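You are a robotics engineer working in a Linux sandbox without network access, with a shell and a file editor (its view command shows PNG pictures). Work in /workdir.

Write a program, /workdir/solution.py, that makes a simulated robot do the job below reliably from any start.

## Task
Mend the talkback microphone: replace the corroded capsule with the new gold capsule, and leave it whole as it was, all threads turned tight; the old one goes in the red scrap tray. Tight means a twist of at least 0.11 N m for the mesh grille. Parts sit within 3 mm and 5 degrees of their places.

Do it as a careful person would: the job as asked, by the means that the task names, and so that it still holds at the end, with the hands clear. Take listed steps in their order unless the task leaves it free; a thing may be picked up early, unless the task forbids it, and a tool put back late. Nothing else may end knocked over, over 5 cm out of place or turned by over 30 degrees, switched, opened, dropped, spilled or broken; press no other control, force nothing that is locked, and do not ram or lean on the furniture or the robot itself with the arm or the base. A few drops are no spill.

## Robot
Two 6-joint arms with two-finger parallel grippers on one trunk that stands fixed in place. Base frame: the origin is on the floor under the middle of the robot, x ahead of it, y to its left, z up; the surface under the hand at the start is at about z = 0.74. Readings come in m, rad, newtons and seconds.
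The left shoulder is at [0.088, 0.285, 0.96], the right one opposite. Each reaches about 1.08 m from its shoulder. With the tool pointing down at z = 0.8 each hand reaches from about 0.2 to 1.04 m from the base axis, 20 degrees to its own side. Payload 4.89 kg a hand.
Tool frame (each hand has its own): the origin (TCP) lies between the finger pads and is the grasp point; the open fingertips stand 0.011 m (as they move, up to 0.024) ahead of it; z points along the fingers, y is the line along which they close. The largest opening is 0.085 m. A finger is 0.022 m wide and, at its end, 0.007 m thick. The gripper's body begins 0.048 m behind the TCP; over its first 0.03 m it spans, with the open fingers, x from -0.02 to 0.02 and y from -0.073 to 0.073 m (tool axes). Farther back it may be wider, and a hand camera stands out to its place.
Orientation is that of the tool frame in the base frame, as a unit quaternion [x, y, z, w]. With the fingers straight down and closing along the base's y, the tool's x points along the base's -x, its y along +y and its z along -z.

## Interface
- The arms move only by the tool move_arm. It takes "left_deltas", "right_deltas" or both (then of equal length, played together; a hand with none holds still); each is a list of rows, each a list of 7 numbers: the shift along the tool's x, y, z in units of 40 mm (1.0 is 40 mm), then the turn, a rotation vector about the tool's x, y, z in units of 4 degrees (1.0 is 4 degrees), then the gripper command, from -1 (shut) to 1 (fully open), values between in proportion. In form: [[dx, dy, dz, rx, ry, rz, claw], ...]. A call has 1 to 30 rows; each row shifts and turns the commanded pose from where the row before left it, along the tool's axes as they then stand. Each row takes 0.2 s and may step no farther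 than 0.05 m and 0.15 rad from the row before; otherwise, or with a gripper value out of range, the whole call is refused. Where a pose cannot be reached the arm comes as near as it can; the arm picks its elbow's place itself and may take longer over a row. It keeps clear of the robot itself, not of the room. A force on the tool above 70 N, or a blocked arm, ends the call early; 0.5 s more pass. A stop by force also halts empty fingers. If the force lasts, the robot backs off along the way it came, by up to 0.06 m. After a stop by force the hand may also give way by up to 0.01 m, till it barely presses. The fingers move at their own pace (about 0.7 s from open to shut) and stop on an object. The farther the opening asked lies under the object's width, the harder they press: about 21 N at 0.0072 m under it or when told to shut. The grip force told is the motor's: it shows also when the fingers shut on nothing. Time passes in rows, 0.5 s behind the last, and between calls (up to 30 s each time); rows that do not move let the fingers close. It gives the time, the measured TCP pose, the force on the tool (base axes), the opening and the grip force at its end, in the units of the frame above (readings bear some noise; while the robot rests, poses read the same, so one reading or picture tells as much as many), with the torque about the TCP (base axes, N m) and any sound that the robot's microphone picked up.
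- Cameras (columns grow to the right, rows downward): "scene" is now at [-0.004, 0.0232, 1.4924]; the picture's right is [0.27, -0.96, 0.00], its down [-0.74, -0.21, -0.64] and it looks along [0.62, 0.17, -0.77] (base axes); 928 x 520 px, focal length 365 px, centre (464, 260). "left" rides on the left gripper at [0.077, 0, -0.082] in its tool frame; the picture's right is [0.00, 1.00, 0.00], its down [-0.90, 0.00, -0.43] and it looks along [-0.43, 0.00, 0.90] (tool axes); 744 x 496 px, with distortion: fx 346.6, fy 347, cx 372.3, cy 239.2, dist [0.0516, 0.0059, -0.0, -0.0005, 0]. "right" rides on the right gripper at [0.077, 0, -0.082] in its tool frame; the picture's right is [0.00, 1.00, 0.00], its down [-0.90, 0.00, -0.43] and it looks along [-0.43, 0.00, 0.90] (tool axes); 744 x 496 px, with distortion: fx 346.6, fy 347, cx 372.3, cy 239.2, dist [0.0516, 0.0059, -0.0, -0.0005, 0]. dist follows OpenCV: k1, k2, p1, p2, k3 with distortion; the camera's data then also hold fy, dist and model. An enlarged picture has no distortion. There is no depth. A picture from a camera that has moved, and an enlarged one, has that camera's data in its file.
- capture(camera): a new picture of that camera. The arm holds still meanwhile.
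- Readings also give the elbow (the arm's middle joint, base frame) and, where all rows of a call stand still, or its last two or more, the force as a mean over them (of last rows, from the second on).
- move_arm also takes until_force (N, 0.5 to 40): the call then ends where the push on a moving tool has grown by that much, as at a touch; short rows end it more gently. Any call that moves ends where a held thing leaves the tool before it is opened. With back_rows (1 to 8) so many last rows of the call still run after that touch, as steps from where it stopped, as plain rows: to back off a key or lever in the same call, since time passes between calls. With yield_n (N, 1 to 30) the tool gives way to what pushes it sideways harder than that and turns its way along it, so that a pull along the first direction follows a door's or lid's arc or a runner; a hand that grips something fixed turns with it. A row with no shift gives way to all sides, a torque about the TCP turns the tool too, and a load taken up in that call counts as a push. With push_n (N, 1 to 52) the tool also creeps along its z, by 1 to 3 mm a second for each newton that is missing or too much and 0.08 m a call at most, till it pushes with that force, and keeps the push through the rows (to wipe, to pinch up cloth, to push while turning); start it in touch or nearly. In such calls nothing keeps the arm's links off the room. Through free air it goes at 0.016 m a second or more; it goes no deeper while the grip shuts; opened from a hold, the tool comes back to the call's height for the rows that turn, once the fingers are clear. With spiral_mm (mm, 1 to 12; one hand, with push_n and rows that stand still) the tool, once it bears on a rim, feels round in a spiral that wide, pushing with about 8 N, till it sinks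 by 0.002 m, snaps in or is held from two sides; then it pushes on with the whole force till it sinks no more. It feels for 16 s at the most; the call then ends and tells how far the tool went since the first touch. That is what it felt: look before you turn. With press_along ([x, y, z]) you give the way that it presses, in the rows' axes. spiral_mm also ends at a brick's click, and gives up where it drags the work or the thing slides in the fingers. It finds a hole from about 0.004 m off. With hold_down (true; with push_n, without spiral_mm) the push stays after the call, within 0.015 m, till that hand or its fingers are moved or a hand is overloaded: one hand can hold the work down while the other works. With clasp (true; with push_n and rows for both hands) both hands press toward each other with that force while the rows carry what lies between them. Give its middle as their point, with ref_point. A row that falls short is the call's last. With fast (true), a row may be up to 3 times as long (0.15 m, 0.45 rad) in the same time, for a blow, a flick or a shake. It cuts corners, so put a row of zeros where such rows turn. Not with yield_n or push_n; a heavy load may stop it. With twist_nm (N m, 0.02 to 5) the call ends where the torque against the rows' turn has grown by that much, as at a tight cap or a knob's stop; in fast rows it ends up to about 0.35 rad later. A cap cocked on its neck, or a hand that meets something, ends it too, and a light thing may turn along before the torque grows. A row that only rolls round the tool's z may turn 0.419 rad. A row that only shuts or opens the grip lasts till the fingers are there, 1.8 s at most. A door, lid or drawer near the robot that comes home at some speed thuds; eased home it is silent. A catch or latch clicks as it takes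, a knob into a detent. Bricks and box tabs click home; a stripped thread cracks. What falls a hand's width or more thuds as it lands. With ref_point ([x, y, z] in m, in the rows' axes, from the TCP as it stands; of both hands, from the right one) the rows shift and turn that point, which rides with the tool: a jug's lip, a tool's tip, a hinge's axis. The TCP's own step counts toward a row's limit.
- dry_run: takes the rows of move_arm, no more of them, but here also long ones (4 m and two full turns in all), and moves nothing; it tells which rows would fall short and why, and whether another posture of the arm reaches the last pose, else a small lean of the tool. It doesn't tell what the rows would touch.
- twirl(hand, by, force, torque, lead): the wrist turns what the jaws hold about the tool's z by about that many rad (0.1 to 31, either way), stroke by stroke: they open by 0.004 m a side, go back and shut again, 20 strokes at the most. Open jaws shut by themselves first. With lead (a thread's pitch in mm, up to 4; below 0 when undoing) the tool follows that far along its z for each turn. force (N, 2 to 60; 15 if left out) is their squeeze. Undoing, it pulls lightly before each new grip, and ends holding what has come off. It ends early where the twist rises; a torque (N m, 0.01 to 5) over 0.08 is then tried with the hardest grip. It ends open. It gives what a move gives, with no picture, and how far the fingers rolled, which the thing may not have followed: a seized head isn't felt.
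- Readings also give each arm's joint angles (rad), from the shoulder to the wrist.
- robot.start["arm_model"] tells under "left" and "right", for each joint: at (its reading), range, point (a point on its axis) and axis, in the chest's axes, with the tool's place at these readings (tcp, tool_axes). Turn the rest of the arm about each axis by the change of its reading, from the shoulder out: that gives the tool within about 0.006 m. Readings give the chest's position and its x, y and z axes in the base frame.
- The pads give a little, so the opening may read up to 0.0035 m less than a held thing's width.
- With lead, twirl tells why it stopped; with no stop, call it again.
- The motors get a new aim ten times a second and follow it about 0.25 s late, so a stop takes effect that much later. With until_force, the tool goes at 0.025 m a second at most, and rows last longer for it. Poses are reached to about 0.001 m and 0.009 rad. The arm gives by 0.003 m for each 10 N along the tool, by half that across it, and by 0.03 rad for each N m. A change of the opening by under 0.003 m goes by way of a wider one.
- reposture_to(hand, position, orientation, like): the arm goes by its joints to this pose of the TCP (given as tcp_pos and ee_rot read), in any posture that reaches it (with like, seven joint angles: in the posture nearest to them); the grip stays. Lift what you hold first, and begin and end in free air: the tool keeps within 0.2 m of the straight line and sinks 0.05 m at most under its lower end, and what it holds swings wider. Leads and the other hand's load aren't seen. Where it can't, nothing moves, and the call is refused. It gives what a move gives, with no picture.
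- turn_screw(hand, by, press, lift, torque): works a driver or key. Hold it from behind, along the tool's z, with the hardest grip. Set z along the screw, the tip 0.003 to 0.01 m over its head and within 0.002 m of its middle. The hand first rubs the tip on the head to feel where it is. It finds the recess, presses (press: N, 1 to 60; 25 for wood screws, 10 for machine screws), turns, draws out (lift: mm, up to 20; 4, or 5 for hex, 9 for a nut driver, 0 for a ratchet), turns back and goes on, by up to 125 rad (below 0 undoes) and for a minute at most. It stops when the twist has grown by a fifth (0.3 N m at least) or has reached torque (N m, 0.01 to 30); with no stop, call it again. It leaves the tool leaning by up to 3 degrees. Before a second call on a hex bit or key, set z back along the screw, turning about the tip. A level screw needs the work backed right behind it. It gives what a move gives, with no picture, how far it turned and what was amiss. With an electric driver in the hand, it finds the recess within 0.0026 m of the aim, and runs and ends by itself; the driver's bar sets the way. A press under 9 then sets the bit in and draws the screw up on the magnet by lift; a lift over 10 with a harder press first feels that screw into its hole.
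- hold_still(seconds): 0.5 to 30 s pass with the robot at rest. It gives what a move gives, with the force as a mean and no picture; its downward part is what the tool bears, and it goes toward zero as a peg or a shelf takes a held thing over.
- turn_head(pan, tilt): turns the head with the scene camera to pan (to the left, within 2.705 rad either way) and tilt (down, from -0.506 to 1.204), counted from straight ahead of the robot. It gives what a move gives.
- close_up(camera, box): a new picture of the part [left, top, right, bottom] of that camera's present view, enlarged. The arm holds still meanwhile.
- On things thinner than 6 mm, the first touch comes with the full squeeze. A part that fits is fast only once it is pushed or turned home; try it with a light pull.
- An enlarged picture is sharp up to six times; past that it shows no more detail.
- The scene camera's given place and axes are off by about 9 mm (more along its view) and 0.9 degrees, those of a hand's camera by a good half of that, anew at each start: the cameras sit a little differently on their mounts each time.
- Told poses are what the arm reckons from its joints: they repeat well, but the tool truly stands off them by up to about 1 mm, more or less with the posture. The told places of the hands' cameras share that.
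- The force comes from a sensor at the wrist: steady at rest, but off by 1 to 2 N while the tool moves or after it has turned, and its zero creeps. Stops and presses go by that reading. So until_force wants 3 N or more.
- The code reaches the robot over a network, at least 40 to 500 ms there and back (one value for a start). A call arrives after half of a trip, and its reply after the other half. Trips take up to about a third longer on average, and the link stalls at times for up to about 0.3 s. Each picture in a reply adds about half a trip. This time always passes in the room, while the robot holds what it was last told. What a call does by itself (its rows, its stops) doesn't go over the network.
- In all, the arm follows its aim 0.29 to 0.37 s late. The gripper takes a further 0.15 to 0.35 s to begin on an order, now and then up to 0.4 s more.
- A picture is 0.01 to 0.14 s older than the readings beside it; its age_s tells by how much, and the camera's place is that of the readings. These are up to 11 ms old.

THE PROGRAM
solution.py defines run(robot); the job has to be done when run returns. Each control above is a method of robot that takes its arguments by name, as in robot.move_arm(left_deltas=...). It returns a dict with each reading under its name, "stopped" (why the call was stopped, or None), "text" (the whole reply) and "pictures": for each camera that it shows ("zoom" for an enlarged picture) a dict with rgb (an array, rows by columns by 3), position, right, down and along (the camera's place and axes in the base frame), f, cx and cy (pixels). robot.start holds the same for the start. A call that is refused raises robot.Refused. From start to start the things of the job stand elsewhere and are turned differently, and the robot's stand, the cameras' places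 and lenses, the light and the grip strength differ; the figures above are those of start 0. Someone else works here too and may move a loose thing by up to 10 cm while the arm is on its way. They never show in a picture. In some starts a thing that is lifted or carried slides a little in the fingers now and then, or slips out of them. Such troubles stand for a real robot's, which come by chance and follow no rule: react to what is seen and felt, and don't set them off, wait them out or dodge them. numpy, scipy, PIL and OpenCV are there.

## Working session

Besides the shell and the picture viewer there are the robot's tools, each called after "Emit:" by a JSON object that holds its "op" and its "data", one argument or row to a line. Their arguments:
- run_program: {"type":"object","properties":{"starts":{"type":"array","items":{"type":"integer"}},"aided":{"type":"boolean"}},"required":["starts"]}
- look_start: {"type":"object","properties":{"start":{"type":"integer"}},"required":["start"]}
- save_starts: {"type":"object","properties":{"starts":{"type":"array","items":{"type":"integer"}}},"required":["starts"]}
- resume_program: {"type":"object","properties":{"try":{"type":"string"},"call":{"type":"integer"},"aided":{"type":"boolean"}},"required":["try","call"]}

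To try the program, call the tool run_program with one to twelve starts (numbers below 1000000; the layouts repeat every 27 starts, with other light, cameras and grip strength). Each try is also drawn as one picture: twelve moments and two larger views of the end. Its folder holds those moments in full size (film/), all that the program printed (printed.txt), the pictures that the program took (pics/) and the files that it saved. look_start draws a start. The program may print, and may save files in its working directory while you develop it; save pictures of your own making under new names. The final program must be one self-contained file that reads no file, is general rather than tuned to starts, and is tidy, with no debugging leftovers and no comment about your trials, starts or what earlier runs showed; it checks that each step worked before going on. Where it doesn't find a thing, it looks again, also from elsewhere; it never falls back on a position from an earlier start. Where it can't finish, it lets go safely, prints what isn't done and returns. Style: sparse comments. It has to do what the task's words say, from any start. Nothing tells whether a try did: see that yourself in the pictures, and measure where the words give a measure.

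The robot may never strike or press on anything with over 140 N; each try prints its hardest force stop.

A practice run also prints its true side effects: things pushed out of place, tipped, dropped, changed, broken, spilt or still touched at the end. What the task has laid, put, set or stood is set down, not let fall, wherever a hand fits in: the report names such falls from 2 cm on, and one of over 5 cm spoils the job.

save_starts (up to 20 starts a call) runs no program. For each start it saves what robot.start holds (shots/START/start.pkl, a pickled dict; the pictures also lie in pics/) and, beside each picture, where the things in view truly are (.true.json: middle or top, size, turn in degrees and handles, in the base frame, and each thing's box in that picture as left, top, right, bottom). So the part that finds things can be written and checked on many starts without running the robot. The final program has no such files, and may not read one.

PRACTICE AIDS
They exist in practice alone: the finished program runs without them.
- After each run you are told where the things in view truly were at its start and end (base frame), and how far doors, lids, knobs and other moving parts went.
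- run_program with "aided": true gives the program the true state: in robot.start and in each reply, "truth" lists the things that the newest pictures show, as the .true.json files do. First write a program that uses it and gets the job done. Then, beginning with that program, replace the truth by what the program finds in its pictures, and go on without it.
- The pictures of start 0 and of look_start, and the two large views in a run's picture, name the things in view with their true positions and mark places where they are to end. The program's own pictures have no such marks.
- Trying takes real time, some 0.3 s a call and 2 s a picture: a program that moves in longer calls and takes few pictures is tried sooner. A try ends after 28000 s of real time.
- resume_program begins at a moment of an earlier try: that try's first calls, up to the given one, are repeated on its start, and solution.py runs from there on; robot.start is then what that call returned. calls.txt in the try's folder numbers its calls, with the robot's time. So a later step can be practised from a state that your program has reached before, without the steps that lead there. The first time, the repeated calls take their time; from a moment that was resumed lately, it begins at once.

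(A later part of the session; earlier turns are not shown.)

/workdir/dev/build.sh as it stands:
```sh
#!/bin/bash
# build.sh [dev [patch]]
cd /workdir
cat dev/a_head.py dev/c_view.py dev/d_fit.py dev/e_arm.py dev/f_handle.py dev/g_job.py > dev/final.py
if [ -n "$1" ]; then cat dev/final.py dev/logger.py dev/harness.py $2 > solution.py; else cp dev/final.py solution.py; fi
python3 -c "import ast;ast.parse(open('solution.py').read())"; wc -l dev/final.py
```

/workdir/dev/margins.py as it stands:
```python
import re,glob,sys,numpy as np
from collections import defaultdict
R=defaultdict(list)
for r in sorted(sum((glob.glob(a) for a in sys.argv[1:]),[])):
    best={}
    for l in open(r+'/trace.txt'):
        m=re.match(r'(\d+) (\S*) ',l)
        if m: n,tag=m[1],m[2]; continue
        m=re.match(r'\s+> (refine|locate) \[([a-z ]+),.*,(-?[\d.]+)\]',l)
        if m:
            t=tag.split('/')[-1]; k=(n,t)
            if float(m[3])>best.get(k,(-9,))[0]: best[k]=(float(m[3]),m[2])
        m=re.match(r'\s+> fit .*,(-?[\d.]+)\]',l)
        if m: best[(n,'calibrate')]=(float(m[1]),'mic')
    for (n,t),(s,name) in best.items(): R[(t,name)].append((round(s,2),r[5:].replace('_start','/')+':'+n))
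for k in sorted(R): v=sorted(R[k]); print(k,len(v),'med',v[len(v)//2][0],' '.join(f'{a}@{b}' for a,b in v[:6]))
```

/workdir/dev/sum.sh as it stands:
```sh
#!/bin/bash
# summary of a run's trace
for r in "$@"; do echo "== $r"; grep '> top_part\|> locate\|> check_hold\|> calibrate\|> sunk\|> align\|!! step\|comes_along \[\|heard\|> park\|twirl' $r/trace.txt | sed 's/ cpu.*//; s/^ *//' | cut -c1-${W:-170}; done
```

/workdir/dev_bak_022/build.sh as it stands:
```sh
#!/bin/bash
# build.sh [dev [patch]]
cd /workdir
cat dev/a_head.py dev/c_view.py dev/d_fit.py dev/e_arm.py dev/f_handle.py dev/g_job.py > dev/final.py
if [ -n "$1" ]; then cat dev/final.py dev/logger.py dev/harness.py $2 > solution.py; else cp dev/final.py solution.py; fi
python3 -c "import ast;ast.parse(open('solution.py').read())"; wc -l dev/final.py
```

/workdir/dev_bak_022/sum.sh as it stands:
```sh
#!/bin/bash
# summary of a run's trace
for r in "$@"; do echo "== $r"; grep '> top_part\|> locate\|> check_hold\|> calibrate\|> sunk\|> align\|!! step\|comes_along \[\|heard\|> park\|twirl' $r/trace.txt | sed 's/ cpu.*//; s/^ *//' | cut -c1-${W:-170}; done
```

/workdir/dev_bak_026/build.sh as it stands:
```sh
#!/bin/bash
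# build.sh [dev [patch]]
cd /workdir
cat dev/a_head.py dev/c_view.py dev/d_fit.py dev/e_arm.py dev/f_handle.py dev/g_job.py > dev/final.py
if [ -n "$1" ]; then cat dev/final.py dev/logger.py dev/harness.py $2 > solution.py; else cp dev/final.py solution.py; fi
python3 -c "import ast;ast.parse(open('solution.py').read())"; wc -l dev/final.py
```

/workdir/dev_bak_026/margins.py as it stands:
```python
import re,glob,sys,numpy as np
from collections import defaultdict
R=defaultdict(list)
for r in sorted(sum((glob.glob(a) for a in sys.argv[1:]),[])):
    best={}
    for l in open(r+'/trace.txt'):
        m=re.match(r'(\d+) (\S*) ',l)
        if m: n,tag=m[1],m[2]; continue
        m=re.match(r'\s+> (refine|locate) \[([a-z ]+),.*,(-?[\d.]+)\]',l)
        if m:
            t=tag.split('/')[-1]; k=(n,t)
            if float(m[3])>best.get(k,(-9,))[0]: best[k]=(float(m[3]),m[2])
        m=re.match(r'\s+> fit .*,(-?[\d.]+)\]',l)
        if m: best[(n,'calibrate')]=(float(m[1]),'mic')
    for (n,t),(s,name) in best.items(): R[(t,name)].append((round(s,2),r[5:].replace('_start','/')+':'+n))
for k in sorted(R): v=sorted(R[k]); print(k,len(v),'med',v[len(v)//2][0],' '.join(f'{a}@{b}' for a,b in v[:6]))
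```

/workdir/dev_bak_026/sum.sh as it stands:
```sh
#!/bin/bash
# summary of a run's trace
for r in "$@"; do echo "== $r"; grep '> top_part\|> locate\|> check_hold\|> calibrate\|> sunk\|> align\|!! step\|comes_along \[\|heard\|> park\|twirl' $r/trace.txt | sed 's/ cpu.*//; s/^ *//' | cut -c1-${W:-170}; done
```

```bash
cd /workdir && W=190 dev/sum.sh runs/038_start119 | sed -n '16,62p'; python3 dev/margins.py 'runs/038*' | cut -c1-150; grep -c "heard: pop" runs/03[58]*/trace.txt | tr '\n' ' '
```

```text
> top_part [] -> None 
> locate [gold capsule,[ 0.4322 -0.3898  0.7547]] -> [P([ 0.4342 -0.3875  0.7577],0.6),0.7329]  ERR gold capsule [-0.8 -0.5  0.7] tilt 0.6/0
> align [] -> None  miss [0.4417 0.3014 0.5175]
> check_hold [] -> None  hold [ 0.4218 -0.0003 19.6858] ERR gold capsule [-0.5  0.4  0. ] tilt 0.2/0
> align [] -> None  miss [ 0.0448 -0.3583 -0.1866]
112 snap_in move_arm 221.5 right [0.6918, -0.2789, 0.8374] q6 0.021 F [1.24, 1.08, 3.79] Tz -0.02 gap 0.0239 20.9 {'push_n': 10, 'press_along': [0.004, 0.002, 1.0], 'spiral_mm': 4} ['the rig
> sunk [,0.8000] -> True  foot 0.8007
> top_part [] -> gold capsule 
> locate [foam liner,[ 0.6297 -0.1304  0.7617]] -> [P([ 0.6296 -0.1303  0.7576],0.2),0.9712]  ERR foam liner [-0.4 -0.3  0.6] tilt 0.2/0
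> align [] -> None  miss [-0.1799  0.3848 -0.2517]
> check_hold [] -> None  hold [ 0.3747 -0.     14.2641] ERR foam liner [-0.9  0.6  0.5] tilt 0.1/0
> align [] -> None  miss [-0.4425 -0.0797 -0.7626]
140 fit_liner move_arm 275.2 right [0.6921, -0.2787, 0.84] q6 0.016 F [-0.63, 0.22, 3.29] Tz 0.01 gap 0.0316 20.4 {'push_n': 4, 'press_along': [-0.002, 0.0, 1.0], 'yield_n': 1} ['heard: pop'
> sunk [,0.8080] -> True  foot 0.8086
> top_part [] -> foam liner 
> align [] -> None  miss [ 0.12   -0.2794 -1.0989]
> check_hold [] -> None  hold [ 0.0897 -0.0025 13.4828] ERR foam liner [-1.2  0.2  2.1] tilt 0.3/0
> park [,foam liner] -> None 
> top_part [] -> gold capsule 
> align [] -> None  miss [-0.4207 -0.492   0.3996]
167 press_capsule move_arm 320.3 right [0.691, -0.2788, 0.8373] q6 -0.002 F [-0.3, 2.9, -0.2] Tz 0.0 gap 0.0239 21.2 {'yield_n': 1} ['heard: snap']
> sunk [,0.8000] -> True  foot 0.8005
> top_part [] -> gold capsule 
> locate [foam liner,[ 0.7509 -0.4301  0.7625]] -> [P([ 0.7509 -0.4303  0.7578],0.6),0.9389]  ERR foam liner [-1.1 -0.3  0.8] tilt 0.6/0
> align [] -> None  miss [-0.1143 -0.6252 -0.5148]
> check_hold [] -> None  hold [-0.032   0.     15.0669] ERR foam liner [-0.3  0.7  0. ] tilt 0.1/0
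> align [] -> None  miss [ 0.1089 -0.2137  0.433 ]
> sunk [,0.8080] -> True  foot 0.8079
> top_part [] -> foam liner 
> locate [mesh grille,[ 0.7895 -0.1504  0.7908]] -> [P([ 0.7888 -0.1506  0.7701],0.1),0.9522]  ERR mesh grille [-1.2 -0.6  0.1] tilt 0.1/0
> align [] -> None  miss [-0.3447  0.0965 -1.4198]
> check_hold [] -> None  hold [-0.3469  0.0046 12.9933] ERR mesh grille [-1.8 -0.3  0.9] tilt 0.3/0
> align [] -> None  miss [-0.2332  0.2256 -0.2435]
> sunk [,0.8010] -> True  foot 0.8022
> sunk [,0.8010] -> True  foot 0.8022
> top_part [] -> mesh grille 
> align [] -> None  miss [ 0.3208 -0.0902  0.2137]
229 tighten twirl 495.3 right [0.6919, -0.2784, 0.8457] q6 2.621 F [1.11, 2.77, 2.55] Tz 0.13 gap 0.0644 0.1 {'by': 22, 'force': 25, 'lead': 1.0, 'torque': 0.17} ['fingers rolled: 18.326', '
230 tighten twirl 519.5 right [0.6921, -0.2785, 0.8455] q6 -0.108 F [-0.2, -0.2, -0.69] Tz 0.0 gap 0.0644 0.1 {'by': 22, 'force': 25, 'lead': 1.0, 'torque': 0.17} ['fingers rolled: 0.332', '
> top_part [] -> mesh grille 
> locate [corroded capsule,[ 0.6211 -0.4916  0.7742]] -> [P([ 0.6205 -0.492   0.762 ],0.6),0.7252]  ERR corroded capsule [-0.5 -0.   1. ] tilt 0.6/0
('bring_over', 'microphone') 37 med 0.99 0.91@038/117:102 0.97@038/113:105 0.97@038/114:102 0.97@038/115:158 0.97@038/118:106 0.97@038/118:127
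('bring_over', 'scrap tray') 12 med 0.93 0.71@038/113:78 0.75@038/121:78 0.78@038/112:76 0.8@038/115:76 0.87@038/117:75 0.87@038/118:79
('calibrate', 'mic') 12 med 0.93 0.91@038/118:12 0.92@038/112:12 0.92@038/115:12 0.92@038/120:12 0.92@038/121:12 0.93@038/113:12
('check_hold', 'corroded capsule') 12 med 0.95 0.93@038/115:77 0.93@038/119:81 0.94@038/122:78 0.95@038/112:77 0.95@038/113:79 0.95@038/117:76
('check_hold', 'foam liner') 26 med 0.96 0.77@038/116:157 0.78@038/112:127 0.78@038/118:128 0.78@038/122:128 0.79@038/113:129 0.79@038/115:159
('check_hold', 'gold capsule') 15 med 0.98 0.49@038/116:119 0.66@038/116:117 0.74@038/115:118 0.84@038/117:103 0.95@038/121:108 0.96@038/122:105
('check_hold', 'mesh grille') 24 med 0.86 0.56@038/122:42 0.68@038/117:42 0.75@038/121:42 0.77@038/118:154 0.79@038/113:153 0.79@038/115:43
('measure_part', 'corroded capsule') 24 med 0.82 0.71@038/119:90 0.72@038/121:186 0.72@038/121:88 0.73@038/119:248 0.75@038/118:187 0.77@038/113:88
('measure_part', 'foam liner') 13 med 0.97 0.94@038/116:147 0.94@038/119:180 0.95@038/118:118 0.96@038/113:118 0.97@038/112:117 0.97@038/114:116
('measure_part', 'gold capsule') 16 med 0.91 0.73@038/119:98 0.84@038/113:96 0.85@038/115:126 0.85@038/121:96 0.85@038/122:95 0.86@038/118:97
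('measure_part', 'mesh grille') 12 med 0.94 0.93@038/113:143 0.93@038/115:172 0.93@038/117:142 0.93@038/122:142 0.94@038/112:139 0.94@038/116:171
('measure_stand', 'microphone') 113 med 0.99 0.97@038/120:6 0.98@038/112:6 0.98@038/115:48 0.98@038/116:6 0.98@038/117:6 0.98@038/118:138
('measure_stand', 'scrap tray') 36 med 0.93 0.8@038/113:182 0.8@038/113:84 0.83@038/118:69 0.84@038/120:69 0.85@038/113:68 0.87@038/115:67
('straddle', 'corroded capsule') 12 med 0.82 0.8@038/118:71 0.81@038/112:69 0.81@038/117:68 0.81@038/121:70 0.81@038/123:69 0.82@038/113:70
('straddle', 'foam liner') 26 med 0.98 0.93@038/118:120 0.93@038/119:148 0.95@038/115:150 0.95@038/122:119 0.96@038/112:119 0.96@038/119:182
('straddle', 'gold capsule') 17 med 0.93 0.03@038/116:96 0.06@038/115:95 0.41@038/119:165 0.83@038/118:99 0.9@038/115:109 0.91@038/116:110
('straddle', 'mesh grille') 36 med 0.97 0.89@038/122:144 0.94@038/120:18 0.95@038/112:158 0.95@038/112:17 0.95@038/113:145 0.95@038/120:163
('top_part', 'corroded capsule') 12 med 0.85 0.77@038/118:67 0.81@038/121:66 0.83@038/115:65 0.83@038/119:68 0.84@038/112:65 0.85@038/113:66
('top_part', 'foam liner') 25 med 0.98 0.93@038/119:146 0.96@038/118:140 0.98@038/112:49 0.98@038/113:139 0.98@038/115:168 0.98@038/116:167
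('top_part', 'gold capsule') 15 med 0.63 0.48@038/119:119 0.5@038/119:163 0.5@038/119:176 0.55@038/119:121 0.62@038/113:114 0.62@038/120:112
('top_part', 'mesh grille') 36 med 0.98 0.94@038/120:16 0.94@038/120:161 0.94@038/120:178 0.96@038/112:15 0.96@038/112:156 0.96@038/112:172
runs/035_start102/trace.txt:1 runs/035_start103/trace.txt:2 runs/035_start108/trace.txt:1 runs/035_start5021/trace.txt:1 runs/035_start5045/trace.txt:1 runs/035_start5050/trace.txt:1 runs/035_start5067/trace.txt:1 runs/035_start5071/trace.txt:1 runs/035_start5141/trace.txt:1 runs/035_start5152/trace.txt:1 runs/038_start112/trace.txt:1 runs/038_start113/trace.txt:1 runs/038_start114/trace.txt:1 runs/038_start115/trace.txt:1 runs/038_start116/trace.txt:1 runs/038_start117/trace.txt:1 runs/038_start118/trace.txt:1 runs/038_start119/trace.txt:2 runs/038_start120/trace.txt:1 runs/038_start121/trace.txt:1 runs/038_start122/trace.txt:1 runs/038_start123/trace.txt:1 
```

```bash
cd /workdir && bash dev/build.sh && wc -l solution.py && awk 'length>110' solution.py | wc -l && python3 -m py_compile solution.py && grep -n -i -E "truth|debug|trace|open\(|pickle|imwrite|start[0-9]|TODO" solution.py; python3 -m pyflakes solution.py 2>&1 | head
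```

```text
1381 dev/final.py
1381 solution.py
0
python3.13: No module named pyflakes
```

```bash
cd /workdir && sed -n 1,480p solution.py
```

```text
"""Replaces the capsule of the talkback microphone.

The microphone is a stack: a capsule that snaps into the neck, a foam liner
over it and a mesh grille that screws onto the neck.
"""
from collections import Counter
from typing import NamedTuple

import cv2
import numpy as np
from scipy import ndimage
from scipy.optimize import least_squares
from scipy.spatial import cKDTree
from scipy.spatial.distance import cdist
from scipy.spatial.transform import Rotation

TABLE = 0.74
NECK = TABLE + 0.068
UP = np.array([0.0, 0.0, 1.0])
WIDEST = 0.085
FINGER_ROOM = 0.02


class Trouble(Exception):
    """A step did not work out."""


class Pose(NamedTuple):
    pos: np.ndarray
    axes: np.ndarray

    def carry(self, points):
        return points @ self.axes.T + self.pos

    def raised(self, height):
        return Pose(self.pos + height * UP, self.axes)

    def tilt(self):
        return angle_between(self.axes[:, 2], UP)

    def inverse(self):
        return Pose(-self.pos @ self.axes, self.axes.T)

    def __matmul__(self, other):
        return Pose(self.carry(other.pos), self.axes @ other.axes)


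def unit(v):
    return np.asarray(v, float) / np.linalg.norm(v)


def turn(vector):
    return Rotation.from_rotvec(vector).as_matrix()


def heading(angle):
    return np.array([np.cos(angle), np.sin(angle), 0.0])


def angle_between(a, b):
    return np.arccos(np.clip(a @ b, -1, 1))


def apart(a, b):
    return np.hypot(a[0] - b[0], a[1] - b[1])


def at_height(point, z):
    return np.array([point[0], point[1], z])


def disc(radius):
    return cv2.getStructuringElement(cv2.MORPH_ELLIPSE, (2 * int(radius) + 1,) * 2)


def opened(mask, radius):
    return cv2.morphologyEx(mask.astype(np.uint8), cv2.MORPH_OPEN, disc(radius))


def closed(mask, radius):
    return cv2.morphologyEx(mask.astype(np.uint8), cv2.MORPH_CLOSE, disc(radius))


def sample(image, pixels):
    pixels = np.atleast_2d(pixels[..., 0]), np.atleast_2d(pixels[..., 1])
    return cv2.remap(image.astype(np.float32, copy=False), *np.float32(pixels), cv2.INTER_LINEAR)


def tint(rgb):
    return (rgb + 0.03) / (rgb + 0.03).sum(-1, keepdims=True)


def wood_colour(picture):
    """The colour that a camera gives the table, which is the yellowest large area in a wide view."""
    rgb = cv2.blur(picture["rgb"].astype(np.float32), (5, 5))
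    yellow = rgb[..., :2].min(2) - rgb[..., 2]
    return np.median(rgb[yellow >= np.percentile(yellow, 92)], axis=0)


class View:
    """A picture, its camera, and its pixels sorted by colour."""

    def __init__(self, picture, wood, mount=np.zeros(6), hidden=()):
        self.picture, self.hidden = picture, list(hidden)
        self.focal = np.array([picture["f"], picture.get("fy", picture["f"])])
        self.centre = np.array([picture["cx"], picture["cy"]]) - 0.5
        self.lens = np.array(picture.get("dist", np.zeros(5)), float)
        self.size = np.array(picture["rgb"].shape[1::-1])
        self.remount(mount)
        self.sort_colours(wood)

    def remount(self, mount):
        """Corrects the told camera pose by a shift and a turn in its own axes."""
        axes = np.column_stack([self.picture[k] for k in ("right", "down", "along")])
        self.place = self.picture["position"] + axes @ mount[:3]
        self.axes = axes @ turn(mount[3:])

    def project(self, points):
        local = (points - self.place) @ self.axes
        depth = np.maximum(local[..., 2], 0.01)
        x, y = np.clip(local[..., 0] / depth, -4, 4), np.clip(local[..., 1] / depth, -4, 4)
        k1, k2, p1, p2, k3 = self.lens
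        r = x * x + y * y
        gain = 1 + r * (k1 + r * (k2 + r * k3)) + 2 * (p1 * y + p2 * x)
        return np.stack([x * gain + p2 * r, y * gain + p1 * r], -1) * self.focal + self.centre

    def scale(self, point):
        """Pixels to the metre at a point."""
        return self.focal[0] / max((point - self.place) @ self.axes[:, 2], 0.03)

    def shows(self, pixels, margin=0):
        return np.all((pixels >= margin) & (pixels <= self.size - 1 - margin), -1)

    def covered(self, bodies, margin=0):
        mask = np.zeros(self.size[::-1], np.uint8)
        for points in bodies:
            cv2.fillConvexPoly(mask, cv2.convexHull(np.int32(self.project(points).round())), 1)
        return cv2.dilate(mask, disc(margin)) > 0

    def sort_colours(self, wood):
        rgb = cv2.GaussianBlur(self.picture["rgb"].astype(np.float32), (0, 0), 0.9)
        # The table's wood serves as the reference for colour and brightness.
        tan = rgb[(np.abs(tint(rgb) - tint(wood)).max(2) < 0.025) & (rgb[..., 0] > 0.3 * wood[0])]
        if tan.size > 0.04 * rgb.size:
            wood = np.median(tan[tan[:, 0] >= np.median(tan[:, 0])], axis=0)
        rgb *= np.float32([1.0, 0.85, 0.61]) / wood
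        hue, sat, value = cv2.split(cv2.cvtColor(rgb, cv2.COLOR_RGB2HSV))
        self.tint = tint(rgb)
        self.light = np.log(rgb[..., 1] + 0.1)
        rough = cv2.morphologyEx(self.light, cv2.MORPH_CLOSE, disc(4)) \
            - cv2.morphologyEx(self.light, cv2.MORPH_OPEN, disc(4))

        def hues(low, high):
            return (hue - low) % 360 < high - low

        blue = hues(198, 235) & (sat > 0.2) & (value > 0.1)
        steel = (sat < 0.27) & ~blue
        by_steel = (cv2.blur(np.float32(steel), (21, 21)) > 0.15) & (sat < 0.6) & ~blue
        self.masks = {
            "wood": hues(24, 52) & (sat > 0.3) & (sat < 0.58) & (value > 0.35) & (rough < 0.25),
            "paper": steel & (value > 0.6),
            "steel": steel,
            "blue": blue,
            "red": hues(-15, 14) & (sat > 0.45) & (value > 0.15),
            "gold": hues(24, 60) & (sat > 0.64) & (value > 0.12),
            "green": hues(70, 168) & (sat > 0.18) & (value > 0.06),
            "mesh": opened(closed((by_steel & (rough > 0.17)) | steel | (value < 0.1), 3), 4) > 0,
            "weave": closed(steel & (rough > 0.15), 3) > 0,
        }

def lathe(*profile):
    """Points of a convex round body, from pairs of radius and height in mm."""
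    angles = np.linspace(0, 2 * np.pi, 60, endpoint=False)
    return np.array([(r * np.cos(a), r * np.sin(a), h) for r, h in profile for a in angles]) / 1000


def box(xs, ys, zs):
    return np.array([(x, y, z) for x in xs for y in ys for z in zs]) / 1000


class Looks(NamedTuple):
    colour: str
    pieces: list
    screens: list = []


class Thing:
    """A thing made of convex pieces.

    above and below are what shows best of it when it stands upright or upside
    down. hold is the height on it for the pads. Its foot meets the microphone
    at the level entry and sits home at seat. pose is that of its middle while it
    is known to stand there; near is where it was last.
    """

    def __init__(self, name, body, above=None, below=None, hold=0, seat=0, depth=0, cup=False):
        self.name, self.hold, self.cup = name, hold, cup
        self.seat, self.entry = TABLE + seat, TABLE + seat + depth
        self.body, self.above, self.below = body, above or body, below or body
        _, self.radius, self.height = np.vstack(body.pieces).max(0)
        self.level = np.vstack(self.above.pieces)[:, 2].mean()
        self.half = UP * self.height / 2
        self.points = np.vstack(body.pieces) - self.half
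        self._pose = self.near = None

    @property
    def pose(self):
        return self._pose

    @pose.setter
    def pose(self, pose):
        self._pose = pose
        if pose:
            self.near = pose.pos

    def looks(self, axes):
        colour, *groups = \
            self.above if axes[2, 2] > 0.95 else self.below if axes[2, 2] < -0.95 else self.body
        return Looks(colour, *([piece - self.half for piece in group] for group in groups))

    def width(self, hold):
        """Its size between the pads, given its pose in the hand."""
        return self.height if abs(hold.axes[1, 2]) > 0.7 else 2 * self.radius

    def resting(self, spot, floor=TABLE, axes=np.eye(3)):
        return Pose(at_height(spot, floor - np.min(self.points @ axes[2])), axes)

    def span(self, pose=None):
        heights = (pose or self.pose).carry(self.points)[:, 2]
        return heights.min(), heights.max()


def depth_in(corners, pixels):
    """How far pixels lie inside the convex hull of some corners."""
    hull = cv2.convexHull(np.float32(corners))[:, 0]
    along = np.roll(hull, -1, 0) - hull
    inward = along[:, ::-1] * [-1, 1] / (np.linalg.norm(along, axis=1, keepdims=True) + 1e-9)
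    return (pixels @ inward.T - np.sum(hull * inward, 1)).min(1)


def outline(view, thing, pose):
    """The visible silhouette: points of the body, their pixels and outward normals."""
    _, pieces, screens = thing.looks(pose.axes)
    flats = [view.project(pose.carry(piece)) for piece in pieces + screens]
    flats += [view.project(corners) for corners in view.hidden]
    found = []
    for piece, flat in zip(pieces, flats):
        order = cv2.convexHull(np.float32(flat), returnPoints=False)[:, 0]
        order = np.append(order, order[0])
        sides = np.diff(flat[order], axis=0)
        lengths = np.linalg.norm(sides, axis=1) + 1e-9
        ends = np.cumsum(lengths)
        marks = np.arange(0, ends[-1], view.scale(pose.pos) * thing.radius / 14)
        i = np.searchsorted(ends, marks)
        back = ((ends[i] - marks) / lengths[i])[:, None]
        points = back * piece[order[i]] + (1 - back) * piece[order[i + 1]]
        pixels = view.project(pose.carry(points))
        normals = sides[i, ::-1] * [1, -1] / lengths[i, None]
        keep = view.shows(pixels, 6)
        for other in flats:
            if other is not flat:
                keep &= depth_in(other, pixels) < -1
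        found.append((points[keep], pixels[keep], normals[keep]))
    return [np.vstack(column) for column in zip(*found)]


def edges(view, thing, pose, reach):
    """Silhouette points with the nearby edge in the picture, its normal and its clearness."""
    points, pixels, normals = outline(view, thing, pose)
    if not len(points):
        return points, pixels, normals, np.zeros(0)
    count = int(reach * view.scale(pose.pos)) + 6
    steps = np.arange(-count, count + 1)
    lines = pixels[:, None] + steps[:, None] * normals[:, None]
    member = sample(view.masks[thing.looks(pose.axes).colour], lines)
    slope = np.linalg.norm(np.gradient(sample(view.tint, lines), axis=1), axis=2) * view.shows(lines, 2)
    trust = 0.35 + 0.65 * np.clip(member[:, :-10] - member[:, 10:], 0, 1)
    best = np.argmax(slope[:, 5:-5] * trust, axis=1)
    near = best[:, None] + np.arange(3, 8)
    weights = np.take_along_axis(slope, near, 1) ** 2 + 1e-12
    shift = np.sum(weights * steps[near], 1) / weights.sum(1)
    clear = np.minimum(np.sqrt(weights[:, 2]) / 0.006, 1) * trust[np.arange(len(best)), best]
    return points, pixels + shift[:, None] * normals, normals, clear


def fit(sights, spread, reach):
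    """Adjusts some numbers until the silhouettes that follow from them lie on edges.

    sights(numbers) lists view, thing and pose; spread is the numbers' likely
    size. Gives the numbers, and the share of the silhouettes that is borne out.
    """
    def errors(change):
        return np.concatenate([
            np.sum((view.project(pose.carry(points)) - pixels) * normals, 1) / view.scale(pose.pos)
            for (view, _, pose), (points, pixels, normals, _) in zip(sights(change * spread), found)])

    def cost(change):
        error = errors(change) / (0.25 * width)
        return np.append(clear * np.sign(error) * np.sqrt(np.log1p(error ** 2)), change)

    change = np.zeros(len(spread))
    for width in np.geomspace(reach, 0.0012, 5):
        found = [edges(*sight, width) for sight in sights(change * spread)]
        clear = np.concatenate([lines[3] for lines in found])
        if len(clear) < 20:
            return change * spread, 0.0
        change = least_squares(cost, change, xtol=1e-3, ftol=1e-3, max_nfev=10).x
    return change * spread, np.mean(clear * np.exp(-(errors(change) / 0.0008) ** 2))


def refine(views, thing, pose, shift, swing=(0, 0, 0), reach=0.008):
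    """The pose that suits the pictures best near a given one, and how well it does."""
    def changed(numbers):
        return Pose(pose.pos + numbers[:3], turn(numbers[3:]) @ pose.axes)

    numbers, support = fit(lambda numbers: [(view, thing, changed(numbers)) for view in views],
                           np.array([*shift, *swing]), reach)
    pose = changed(numbers)
    if thing.looks(pose.axes).colour == "mesh":
        # Seen from the side, the mesh mirrors the table at its edges, so its weave counts too.
        weave = np.hstack([view.masks["weave"][view.covered([pose.carry(thing.points)])] for view in views])
        support = np.sqrt(1.2 * support) * min(2.5 * weave.sum() / (weave.size + 1), 1)
    return pose, support


def likeliest(trials):
    return max(trials, key=lambda trial: trial[-1])


def sightings(view, thing, around, radius, others=()):
    """Places near a point where a patch of the thing's colour and size shows, best first."""
    cell = thing.radius / 7
    offsets = np.arange(-radius - 21 * cell, radius + 21 * cell, cell)
    grid = at_height(around, TABLE + thing.level) + np.stack(np.meshgrid(offsets, offsets, [0]), -1)[:, :, 0]
    pixels = view.project(grid)
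    seen = sample(~view.covered(view.hidden), pixels)

    def share(colour, inner, outer):
        distance = np.hypot(*np.mgrid[-21:22, -21:22]) / 7
        kernel = np.float32((distance >= inner) & (distance < outer))
        count = cv2.filter2D(sample(view.masks[colour], pixels) * seen, -1, kernel)
        return count / np.maximum(cv2.filter2D(seen, -1, kernel), 0.6 * kernel.sum())

    colour = thing.body.colour
    ring = (1.3, 1.8) if thing.radius > 0.04 else (2.2, 3)
    ground = share("wood", *ring) + share("red", *ring)
    score = share(colour, 0, 1.1) * (0.6 + 0.6 * ground) - share(colour, *ring)
    score *= np.linalg.norm((grid - around)[..., :2], axis=2) < radius
    for other in others:
        if other.body.colour != "red":
            score *= 1 - 0.6 * sample(view.covered([other.pose.carry(other.points)], 3), pixels)
    spots = []
    while score.max() > 0.27 and len(spots) < 3:
        peak = grid[np.unravel_index(score.argmax(), score.shape)]
        near = np.linalg.norm(grid - peak, axis=2) < 2.5 * thing.radius
        spots.append(grid[near & (score > 0.8 * score.max())].mean(0))
        score[near] = 0
    return spots


def crossing(views, spots):
    """The point nearest to the lines from each camera through its spot."""
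    rays = [unit(spot - view.place) for view, spot in zip(views, spots)]
    flats = [np.eye(3) - np.outer(ray, ray) for ray in rays]
    return np.linalg.solve(sum(flats), sum(flat @ spot for flat, spot in zip(flats, spots)))


def mouth_shows(views, thing, pose):
    """Whether the upper end of a thing that stands on end is a dark hollow."""
    top = pose.carry(np.sign(pose.axes[2, 2]) * thing.half)
    rings = top + lathe((890 * thing.radius, 0), (600 * thing.radius, 0)).reshape(2, -1, 3)
    rim, inside = np.hstack([sample(view.light, view.project(rings)) for view in views])
    return np.median(rim - inside) > 0.6


def ribbing(views, thing, pose, end):
    """How much more one end of a lying thing varies round about than lengthwise."""
    band = end * (lathe(*((1000 * thing.radius, h) for h in np.arange(-11, 2, 0.6))) + thing.half)
    bands = np.array([pose.carry(band @ turn(0.03 * i * UP)).reshape(-1, 60, 3) for i in range(5)])
    spokes = bands[0, 0] - bands[0, 0].mean(0)
    total = 0.0
    for view in views:
        facing = spokes @ unit(view.place - pose.pos) > 0.5 * thing.radius
        light = np.array([sample(view.light, pixels) for pixels in view.project(bands)]) * facing
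        total += np.abs(np.diff(light, axis=0)).mean() - np.abs(np.diff(light, axis=1)).mean()
    return total


def wrong_way_round(views, thing, pose):
    if abs(pose.axes[2, 2]) > 0.95:
        return thing.cup and mouth_shows(views, thing, pose) == (pose.axes[2, 2] > 0)
    return thing.body.colour == "mesh" and ribbing(views, thing, pose, 1) > ribbing(views, thing, pose, -1)


def locate(views, thing, spot, ground=TABLE):
    """A loose part's pose, whichever way up it is, and how well the pictures bear it out."""
    def attempt(start, rock):
        pose, support = refine(views, thing, start, (0.005, 0.005, 0.002), (rock, rock, 0.3), 0.012)
        afloat = abs(thing.span(pose)[0] - ground - 0.001)
        return pose, rock, support - 0.15 * rock - 15 * min(afloat, 0.008)

    postures = (0, 0.05, 1), (np.pi, 0.05, 1), (np.pi / 2, 0, 8), (2.4, 0.3, 8)
    pose, rock, support = attempt(thing.resting(spot, ground), 0.01)
    for floor in (ground, ground + 0.016):
        if support < 0.7 or thing.span(pose)[0] < ground - 0.003:
            trials = [attempt(thing.resting(spot, floor, turn(tilt * heading(i * np.pi / 4))), rock)
                      for tilt, rock, headings in postures for i in range(headings)]
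            pose, rock, support = likeliest([(pose, rock, support), *trials])
    if wrong_way_round(views, thing, pose):
        pose, _, _ = attempt(Pose(pose.pos, pose.axes * [1, -1, -1]), rock)
    return pose, support


def neck_is_bare(view, mic):
    """Whether the blue foot shows where a capsule would hide it, and nothing lies on the neck."""
    def share(colour, *ring):
        return sample(view.masks[colour], view.project(at_height(mic.near, NECK) + lathe(ring))).mean()

    return share("blue", 11, 25) > 0.25 and share("gold", 8, 12) + share("green", 8, 12) < 0.25


def microphone():
    foot = lathe((61.7, 12.8), (45, 18), (25, 24))
    post = lathe((20, 24), (20, 40), (20, 58), (12, 85), (12, 102))
    return Thing("microphone", Looks("blue", [lathe((62, 0)), foot, post]),
                 Looks("blue", [foot], [lathe((24, 20), (24, 122))]))


def capsule(name, colour):
    can = lathe((11, 8), (12, 9), (12, 21), (12, 33.4), (11.4, 34))
    peg = lathe((3.8, 0), (4.7, 1), (4.7, 8))
    return Thing(name, Looks(colour, [can, peg]), Looks(colour, [can]), hold=0.024, seat=0.06, depth=0.008)


def liner():
    cup = lathe((16, 0), (16, 16), (16, 31.8), (13, 34))
    return Thing("foam liner", Looks("gold", [cup]), hold=0.02, seat=0.068, depth=0.026, cup=True)


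def grille():
    ring, cap = lathe((21.5, 0), (21.5, 11)), lathe((19.45, 55.8), (11, 59), (1, 60.5))
    mesh = np.vstack([lathe((20.5, 11), (20.5, 30), (20.5, 48)), cap])
    return Thing("mesh grille", Looks("mesh", [ring, mesh]), Looks("steel", [cap]),
                 Looks("steel", [lathe((21, 0))]), hold=0.034, seat=0.058, depth=0.044, cup=True)


def tray():
    corners = [lathe((6, 0), (8, 6), (8, 24))[::4] + corner for corner in box((-32, 32), (-42, 42), [0])]
    rim = [box((-40, 40), range(-40, 41, 10), [24]), box(range(-30, 31, 10), (-50, 50), [24])]
    return Thing("scrap tray", Looks("red", [np.vstack(corners + rim)]))


class Link:
    """Passes calls on to the robot, and keeps its last readings and all that it has heard."""

    def __init__(self, robot):
        self.robot, self.readings, self.heard = robot, robot.start, ""
        self.wood = {camera: wood_colour(picture) for camera, picture in robot.start["pictures"].items()}

    def call(self, name, **arguments):
        try:
            reply = getattr(self.robot, name)(**arguments)
        except self.robot.Refused as refusal:
            raise Trouble(f"{name} was refused: {refusal}") from None
        self.heard += str(reply.get("heard") or "")
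        if "left_tcp_pos" in reply:
            self.readings = reply
        return reply

    def view(self, camera, frame=None, **more):
        if frame is None:
            picture = self.call("capture", camera=camera)["pictures"][camera]
        else:
            picture = self.call("close_up", camera=camera, box=[int(v) for v in frame])["pictures"]["zoom"]
        return View(picture, self.wood[camera], **more)


class Arm:
    """One arm: its kinematics, its camera, the pose it was last told, and its moves."""
```

Emit:
{"op": "run_program", "data": {
  "starts": [200,201,202,203,204,205,206,207,208,209,210,211]
}}

```text
start 200: the program ran to its end; ended at 570 s after 241 calls; force stops 0; side effects: none; picture: runs/039_start200/film.png
truly, at the start (base frame, m): talkback microphone middle [0.692, -0.279, 0.774], turned -169.0 degrees; gold capsule middle [0.435, -0.387, 0.757], turned -109.0 degrees; mesh grille middle [0.692, -0.279, 0.828], turned -169.0 degrees; red scrap tray top [0.621, -0.49, 0.744], turned -162.0 degrees; microphone leaflet middle [0.565, -0.689, 0.873], turned 178.0 degrees; red scrap tray middle [0.621, -0.49, 0.752], turned -162.0 degrees; capsule holder middle [0.525, -0.32, 0.748], turned -180.0 degrees; folded teal t-shirt middle [0.912, -0.473, 0.771], turned -179.0 degrees
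truly, at the end (base frame, m): talkback microphone middle [0.691, -0.279, 0.774], turned -168.0 degrees; mesh grille middle [0.691, -0.279, 0.828], turned -159.0 degrees; corroded capsule middle [0.621, -0.491, 0.761], turned 161.0 degrees; red scrap tray top [0.622, -0.49, 0.744], turned -162.0 degrees; capsule holder middle [0.525, -0.32, 0.748], turned -180.0 degrees; microphone leaflet middle [0.565, -0.689, 0.873], turned 178.0 degrees; red scrap tray middle [0.622, -0.49, 0.752], turned -162.0 degrees
Setback: the gold capsule is no longer where it was.
The microphone is mended.

start 201: the program ran to its end; ended at 497 s after 199 calls; force stops 0; side effects: none; picture: runs/039_start201/film.png
truly, at the start (base frame, m): talkback microphone middle [0.642, 0.057, 0.774], turned -139.0 degrees; gold capsule middle [0.761, 0.088, 0.757], turned -18.0 degrees; mesh grille middle [0.642, 0.057, 0.828], turned -139.0 degrees; red scrap tray top [0.752, -0.072, 0.744], turned -111.0 degrees; capsule holder middle [0.562, -0.032, 0.748], turned -135.0 degrees; red scrap tray middle [0.752, -0.072, 0.752], turned -111.0 degrees; microphone leaflet middle [0.852, -0.28, 0.873], turned -131.0 degrees
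truly, at the end (base frame, m): talkback microphone middle [0.642, 0.058, 0.774], turned -139.0 degrees; foam liner middle [0.642, 0.058, 0.825], turned -140.0 degrees; gold capsule middle [0.642, 0.058, 0.817], turned -94.0 degrees; mesh grille middle [0.642, 0.058, 0.828], turned -151.0 degrees; corroded capsule middle [0.753, -0.072, 0.761], turned -169.0 degrees; red scrap tray top [0.752, -0.072, 0.744], turned -111.0 degrees
Setback: the foam liner is no longer where it was.
The microphone is mended.

start 202: the program ran to its end; ended at 499 s after 183 calls; force stops 0; side effects: none; picture: runs/039_start202/film.png
truly, at the start (base frame, m): talkback microphone middle [0.742, 0.185, 0.774], turned -132.0 degrees; gold capsule middle [0.873, 0.114, 0.757], turned 174.0 degrees; mesh grille middle [0.742, 0.185, 0.828], turned -132.0 degrees; red scrap tray top [0.905, 0.012, 0.744], turned 45.0 degrees; capsule holder middle [0.668, 0.004, 0.748], turned -135.0 degrees; microphone leaflet middle [0.946, -0.24, 0.873], turned -148.0 degrees; red scrap tray middle [0.905, 0.012, 0.752], turned 45.0 degrees
truly, at the end (base frame, m): talkback microphone middle [0.741, 0.185, 0.774], turned -132.0 degrees; gold capsule middle [0.741, 0.185, 0.817], turned 158.0 degrees; mesh grille middle [0.741, 0.185, 0.828], turned -138.0 degrees; corroded capsule middle [0.907, 0.012, 0.761], turned -132.0 degrees; red scrap tray top [0.905, 0.012, 0.744], turned 45.0 degrees
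The microphone is mended.

start 203: the program ran to its end; ended at 517 s after 181 calls; force stops 0; side effects: none; picture: runs/039_start203/film.png
truly, at the start (base frame, m): talkback microphone middle [0.69, 0.121, 0.774], turned -150.0 degrees; gold capsule middle [0.555, 0.159, 0.757], turned 102.0 degrees; mesh grille middle [0.69, 0.121, 0.828], turned -150.0 degrees; red scrap tray top [0.853, 0.043, 0.744], turned -117.0 degrees; capsule holder middle [0.562, 0.039, 0.748], turned -135.0 degrees; microphone leaflet middle [0.857, -0.229, 0.873], turned -136.0 degrees
truly, at the end (base frame, m): talkback microphone middle [0.69, 0.121, 0.774], turned -150.0 degrees; gold capsule middle [0.69, 0.121, 0.817], turned 102.0 degrees; mesh grille middle [0.69, 0.121, 0.828], turned -134.0 degrees; corroded capsule middle [0.853, 0.042, 0.761], turned -132.0 degrees; red scrap tray top [0.853, 0.043, 0.744], turned -117.0 degrees
The microphone is mended.

start 204: the program ran to its end; ended at 558 s after 216 calls; force stops 0; side effects: none; picture: runs/039_start204/film.png
truly, at the start (base frame, m): talkback microphone middle [0.702, 0.21, 0.774], turned -164.0 degrees; gold capsule middle [0.535, 0.042, 0.757], turned -41.0 degrees; mesh grille middle [0.702, 0.21, 0.828], turned -164.0 degrees; red scrap tray top [0.856, 0.087, 0.744], turned -144.0 degrees; capsule holder middle [0.598, 0.074, 0.748], turned -135.0 degrees; microphone leaflet middle [0.898, -0.17, 0.873], turned -130.0 degrees
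truly, at the end (base frame, m): talkback microphone middle [0.701, 0.21, 0.774], turned -165.0 degrees; gold capsule middle [0.701, 0.21, 0.817], turned -99.0 degrees; mesh grille middle [0.701, 0.21, 0.828], turned -157.0 degrees; corroded capsule middle [0.856, 0.087, 0.761], turned -164.0 degrees; red scrap tray top [0.856, 0.087, 0.744], turned -144.0 degrees
Setback: the gold capsule is no longer where it was.
The microphone is mended.

start 205: the program ran to its end; ended at 438 s after 186 calls; force stops 0; side effects: none; picture: runs/039_start205/film.png
truly, at the start (base frame, m): talkback microphone middle [0.651, 0.166, 0.774], turned 178.0 degrees; gold capsule middle [0.546, -0.116, 0.757], turned 92.0 degrees; mesh grille middle [0.651, 0.166, 0.828], turned 178.0 degrees; red scrap tray top [0.792, 0.015, 0.744], turned -90.0 degrees; capsule holder middle [0.598, 0.004, 0.748], turned -135.0 degrees; red scrap tray middle [0.792, 0.015, 0.752], turned -90.0 degrees; microphone leaflet middle [0.916, -0.239, 0.873], turned -135.0 degrees
truly, at the end (base frame, m): talkback microphone middle [0.651, 0.166, 0.774], turned 178.0 degrees; mesh grille middle [0.651, 0.166, 0.828], turned 166.0 degrees; corroded capsule middle [0.792, 0.016, 0.761], turned 148.0 degrees; red scrap tray top [0.792, 0.014, 0.744], turned -90.0 degrees
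The microphone is mended.

start 206: the program ran to its end; ended at 465 s after 200 calls; force stops 0; side effects: none; picture: runs/039_start206/film.png
truly, at the start (base frame, m): talkback microphone middle [0.733, 0.148, 0.774], turned -135.0 degrees; gold capsule middle [0.794, 0.004, 0.757], turned 143.0 degrees; mesh grille middle [0.733, 0.148, 0.828], turned -135.0 degrees; red scrap tray top [0.754, -0.122, 0.744], turned -110.0 degrees; capsule holder middle [0.598, -0.067, 0.748], turned -135.0 degrees; red scrap tray middle [0.754, -0.122, 0.752], turned -110.0 degrees
truly, at the end (base frame, m): talkback microphone middle [0.733, 0.148, 0.774], turned -135.0 degrees; mesh grille middle [0.733, 0.148, 0.828], turned -112.0 degrees; corroded capsule middle [0.756, -0.122, 0.761], turned -164.0 degrees; red scrap tray top [0.754, -0.122, 0.744], turned -110.0 degrees
Setback: the mesh grille is no longer where it was.
The microphone is mended.

start 207: the program ran to its end; ended at 419 s after 184 calls; force stops 0; side effects: none; picture: runs/039_start207/film.png
truly, at the start (base frame, m): talkback microphone middle [0.804, 0.115, 0.774], turned -119.0 degrees; gold capsule middle [0.733, -0.186, 0.757], turned 89.0 degrees; mesh grille middle [0.804, 0.115, 0.828], turned -119.0 degrees; red scrap tray top [0.922, 0.03, 0.744], turned 128.0 degrees; microphone leaflet middle [0.958, -0.255, 0.873], turned -145.0 degrees; capsule holder middle [0.704, -0.032, 0.748], turned -135.0 degrees; red scrap tray middle [0.922, 0.03, 0.752], turned 128.0 degrees
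truly, at the end (base frame, m): talkback microphone middle [0.804, 0.115, 0.774], turned -119.0 degrees; mesh grille middle [0.804, 0.115, 0.828], turned -125.0 degrees; corroded capsule middle [0.922, 0.029, 0.761], turned -104.0 degrees; red scrap tray top [0.922, 0.03, 0.744], turned 128.0 degrees
The microphone is mended.

start 208: the program ran to its end; ended at 504 s after 213 calls; force stops 0; side effects: none; picture: runs/039_start208/film.png
truly, at the start (base frame, m): talkback microphone middle [0.663, 0.152, 0.774], turned -77.0 degrees; gold capsule middle [0.634, -0.124, 0.757], turned 107.0 degrees; mesh grille middle [0.663, 0.152, 0.828], turned -77.0 degrees; red scrap tray top [0.796, 0.053, 0.744], turned 121.0 degrees; microphone leaflet middle [0.858, -0.235, 0.873], turned -126.0 degrees; capsule holder middle [0.598, 0.004, 0.748], turned -135.0 degrees; folded teal t-shirt middle [0.979, 0.169, 0.771], turned -134.0 degrees; red scrap tray middle [0.796, 0.053, 0.752], turned 121.0 degrees; folded teal t-shirt middle [0.98, 0.173, 0.75], turned -136.0 degrees
truly, at the end (base frame, m): talkback microphone middle [0.663, 0.152, 0.774], turned -77.0 degrees; foam liner middle [0.663, 0.152, 0.825], turned -76.0 degrees; mesh grille middle [0.663, 0.152, 0.828], turned 61.0 degrees; corroded capsule middle [0.797, 0.054, 0.761], turned -77.0 degrees; red scrap tray top [0.796, 0.053, 0.744], turned 121.0 degrees
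Setback: the mesh grille is not in the fingers.
Setback: the mesh grille is no longer where it was.
The microphone is mended.

start 209: the program ran to its end; ended at 449 s after 184 calls; force stops 0; side effects: none; picture: runs/039_start209/film.png
truly, at the start (base frame, m): talkback microphone middle [0.693, 0.12, 0.774], turned -73.0 degrees; gold capsule middle [0.536, 0.235, 0.757], turned -114.0 degrees; mesh grille middle [0.693, 0.12, 0.828], turned -73.0 degrees; red scrap tray top [0.819, 0.019, 0.744], turned -152.0 degrees; microphone leaflet middle [0.875, -0.214, 0.873], turned -136.0 degrees; capsule holder middle [0.562, 0.039, 0.748], turned -135.0 degrees; red scrap tray middle [0.819, 0.019, 0.752], turned -152.0 degrees
truly, at the end (base frame, m): talkback microphone middle [0.693, 0.12, 0.774], turned -73.0 degrees; gold capsule middle [0.693, 0.12, 0.817], turned -129.0 degrees; mesh grille middle [0.693, 0.12, 0.828], turned -65.0 degrees; corroded capsule middle [0.819, 0.02, 0.761], turned -74.0 degrees; red scrap tray top [0.819, 0.019, 0.744], turned -152.0 degrees
The microphone is mended.

start 210: the program ran to its end; ended at 580 s after 270 calls; force stops 0; side effects: none; picture: runs/039_start210/film.png
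truly, at the start (base frame, m): talkback microphone middle [0.705, 0.076, 0.774], turned -160.0 degrees; gold capsule middle [0.747, -0.13, 0.757], turned 146.0 degrees; mesh grille middle [0.705, 0.076, 0.828], turned -160.0 degrees; red scrap tray top [0.847, -0.065, 0.744], turned -137.0 degrees; capsule holder middle [0.598, -0.067, 0.748], turned -135.0 degrees
truly, at the end (base frame, m): talkback microphone middle [0.704, 0.076, 0.774], turned -160.0 degrees; mesh grille middle [0.704, 0.076, 0.828], turned -156.0 degrees; corroded capsule middle [0.849, -0.066, 0.761], turned -159.0 degrees; red scrap tray top [0.847, -0.065, 0.744], turned -137.0 degrees
Setback: the foam liner is no longer where it was.
Setback: the foam liner is not in the fingers.
The microphone is mended.

start 211: the program ran to its end; ended at 515 s after 201 calls; force stops 0; side effects: none; picture: runs/039_start211/film.png
truly, at the start (base frame, m): talkback microphone middle [0.691, -0.286, 0.774], turned 158.0 degrees; gold capsule middle [0.515, -0.299, 0.757], turned -116.0 degrees; mesh grille middle [0.691, -0.286, 0.828], turned 158.0 degrees; red scrap tray top [0.606, -0.503, 0.744], turned -90.0 degrees; microphone leaflet middle [0.539, -0.737, 0.873], turned 176.0 degrees; red scrap tray middle [0.606, -0.503, 0.752], turned -90.0 degrees; capsule holder middle [0.525, -0.37, 0.748], turned -180.0 degrees; folded teal t-shirt middle [0.912, -0.523, 0.771], turned -179.0 degrees; folded teal t-shirt middle [0.915, -0.521, 0.75], turned 179.0 degrees
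truly, at the end (base frame, m): talkback microphone middle [0.691, -0.287, 0.774], turned 158.0 degrees; gold capsule middle [0.691, -0.287, 0.817], turned -130.0 degrees; mesh grille middle [0.691, -0.287, 0.828], turned 77.0 degrees; corroded capsule middle [0.606, -0.504, 0.761], turned 113.0 degrees; red scrap tray top [0.606, -0.503, 0.744], turned -90.0 degrees; capsule holder middle [0.525, -0.37, 0.748], turned -180.0 degrees; red scrap tray middle [0.606, -0.503, 0.752], turned -90.0 degrees
Setback: the mesh grille is no longer where it was.
The microphone is mended.
```

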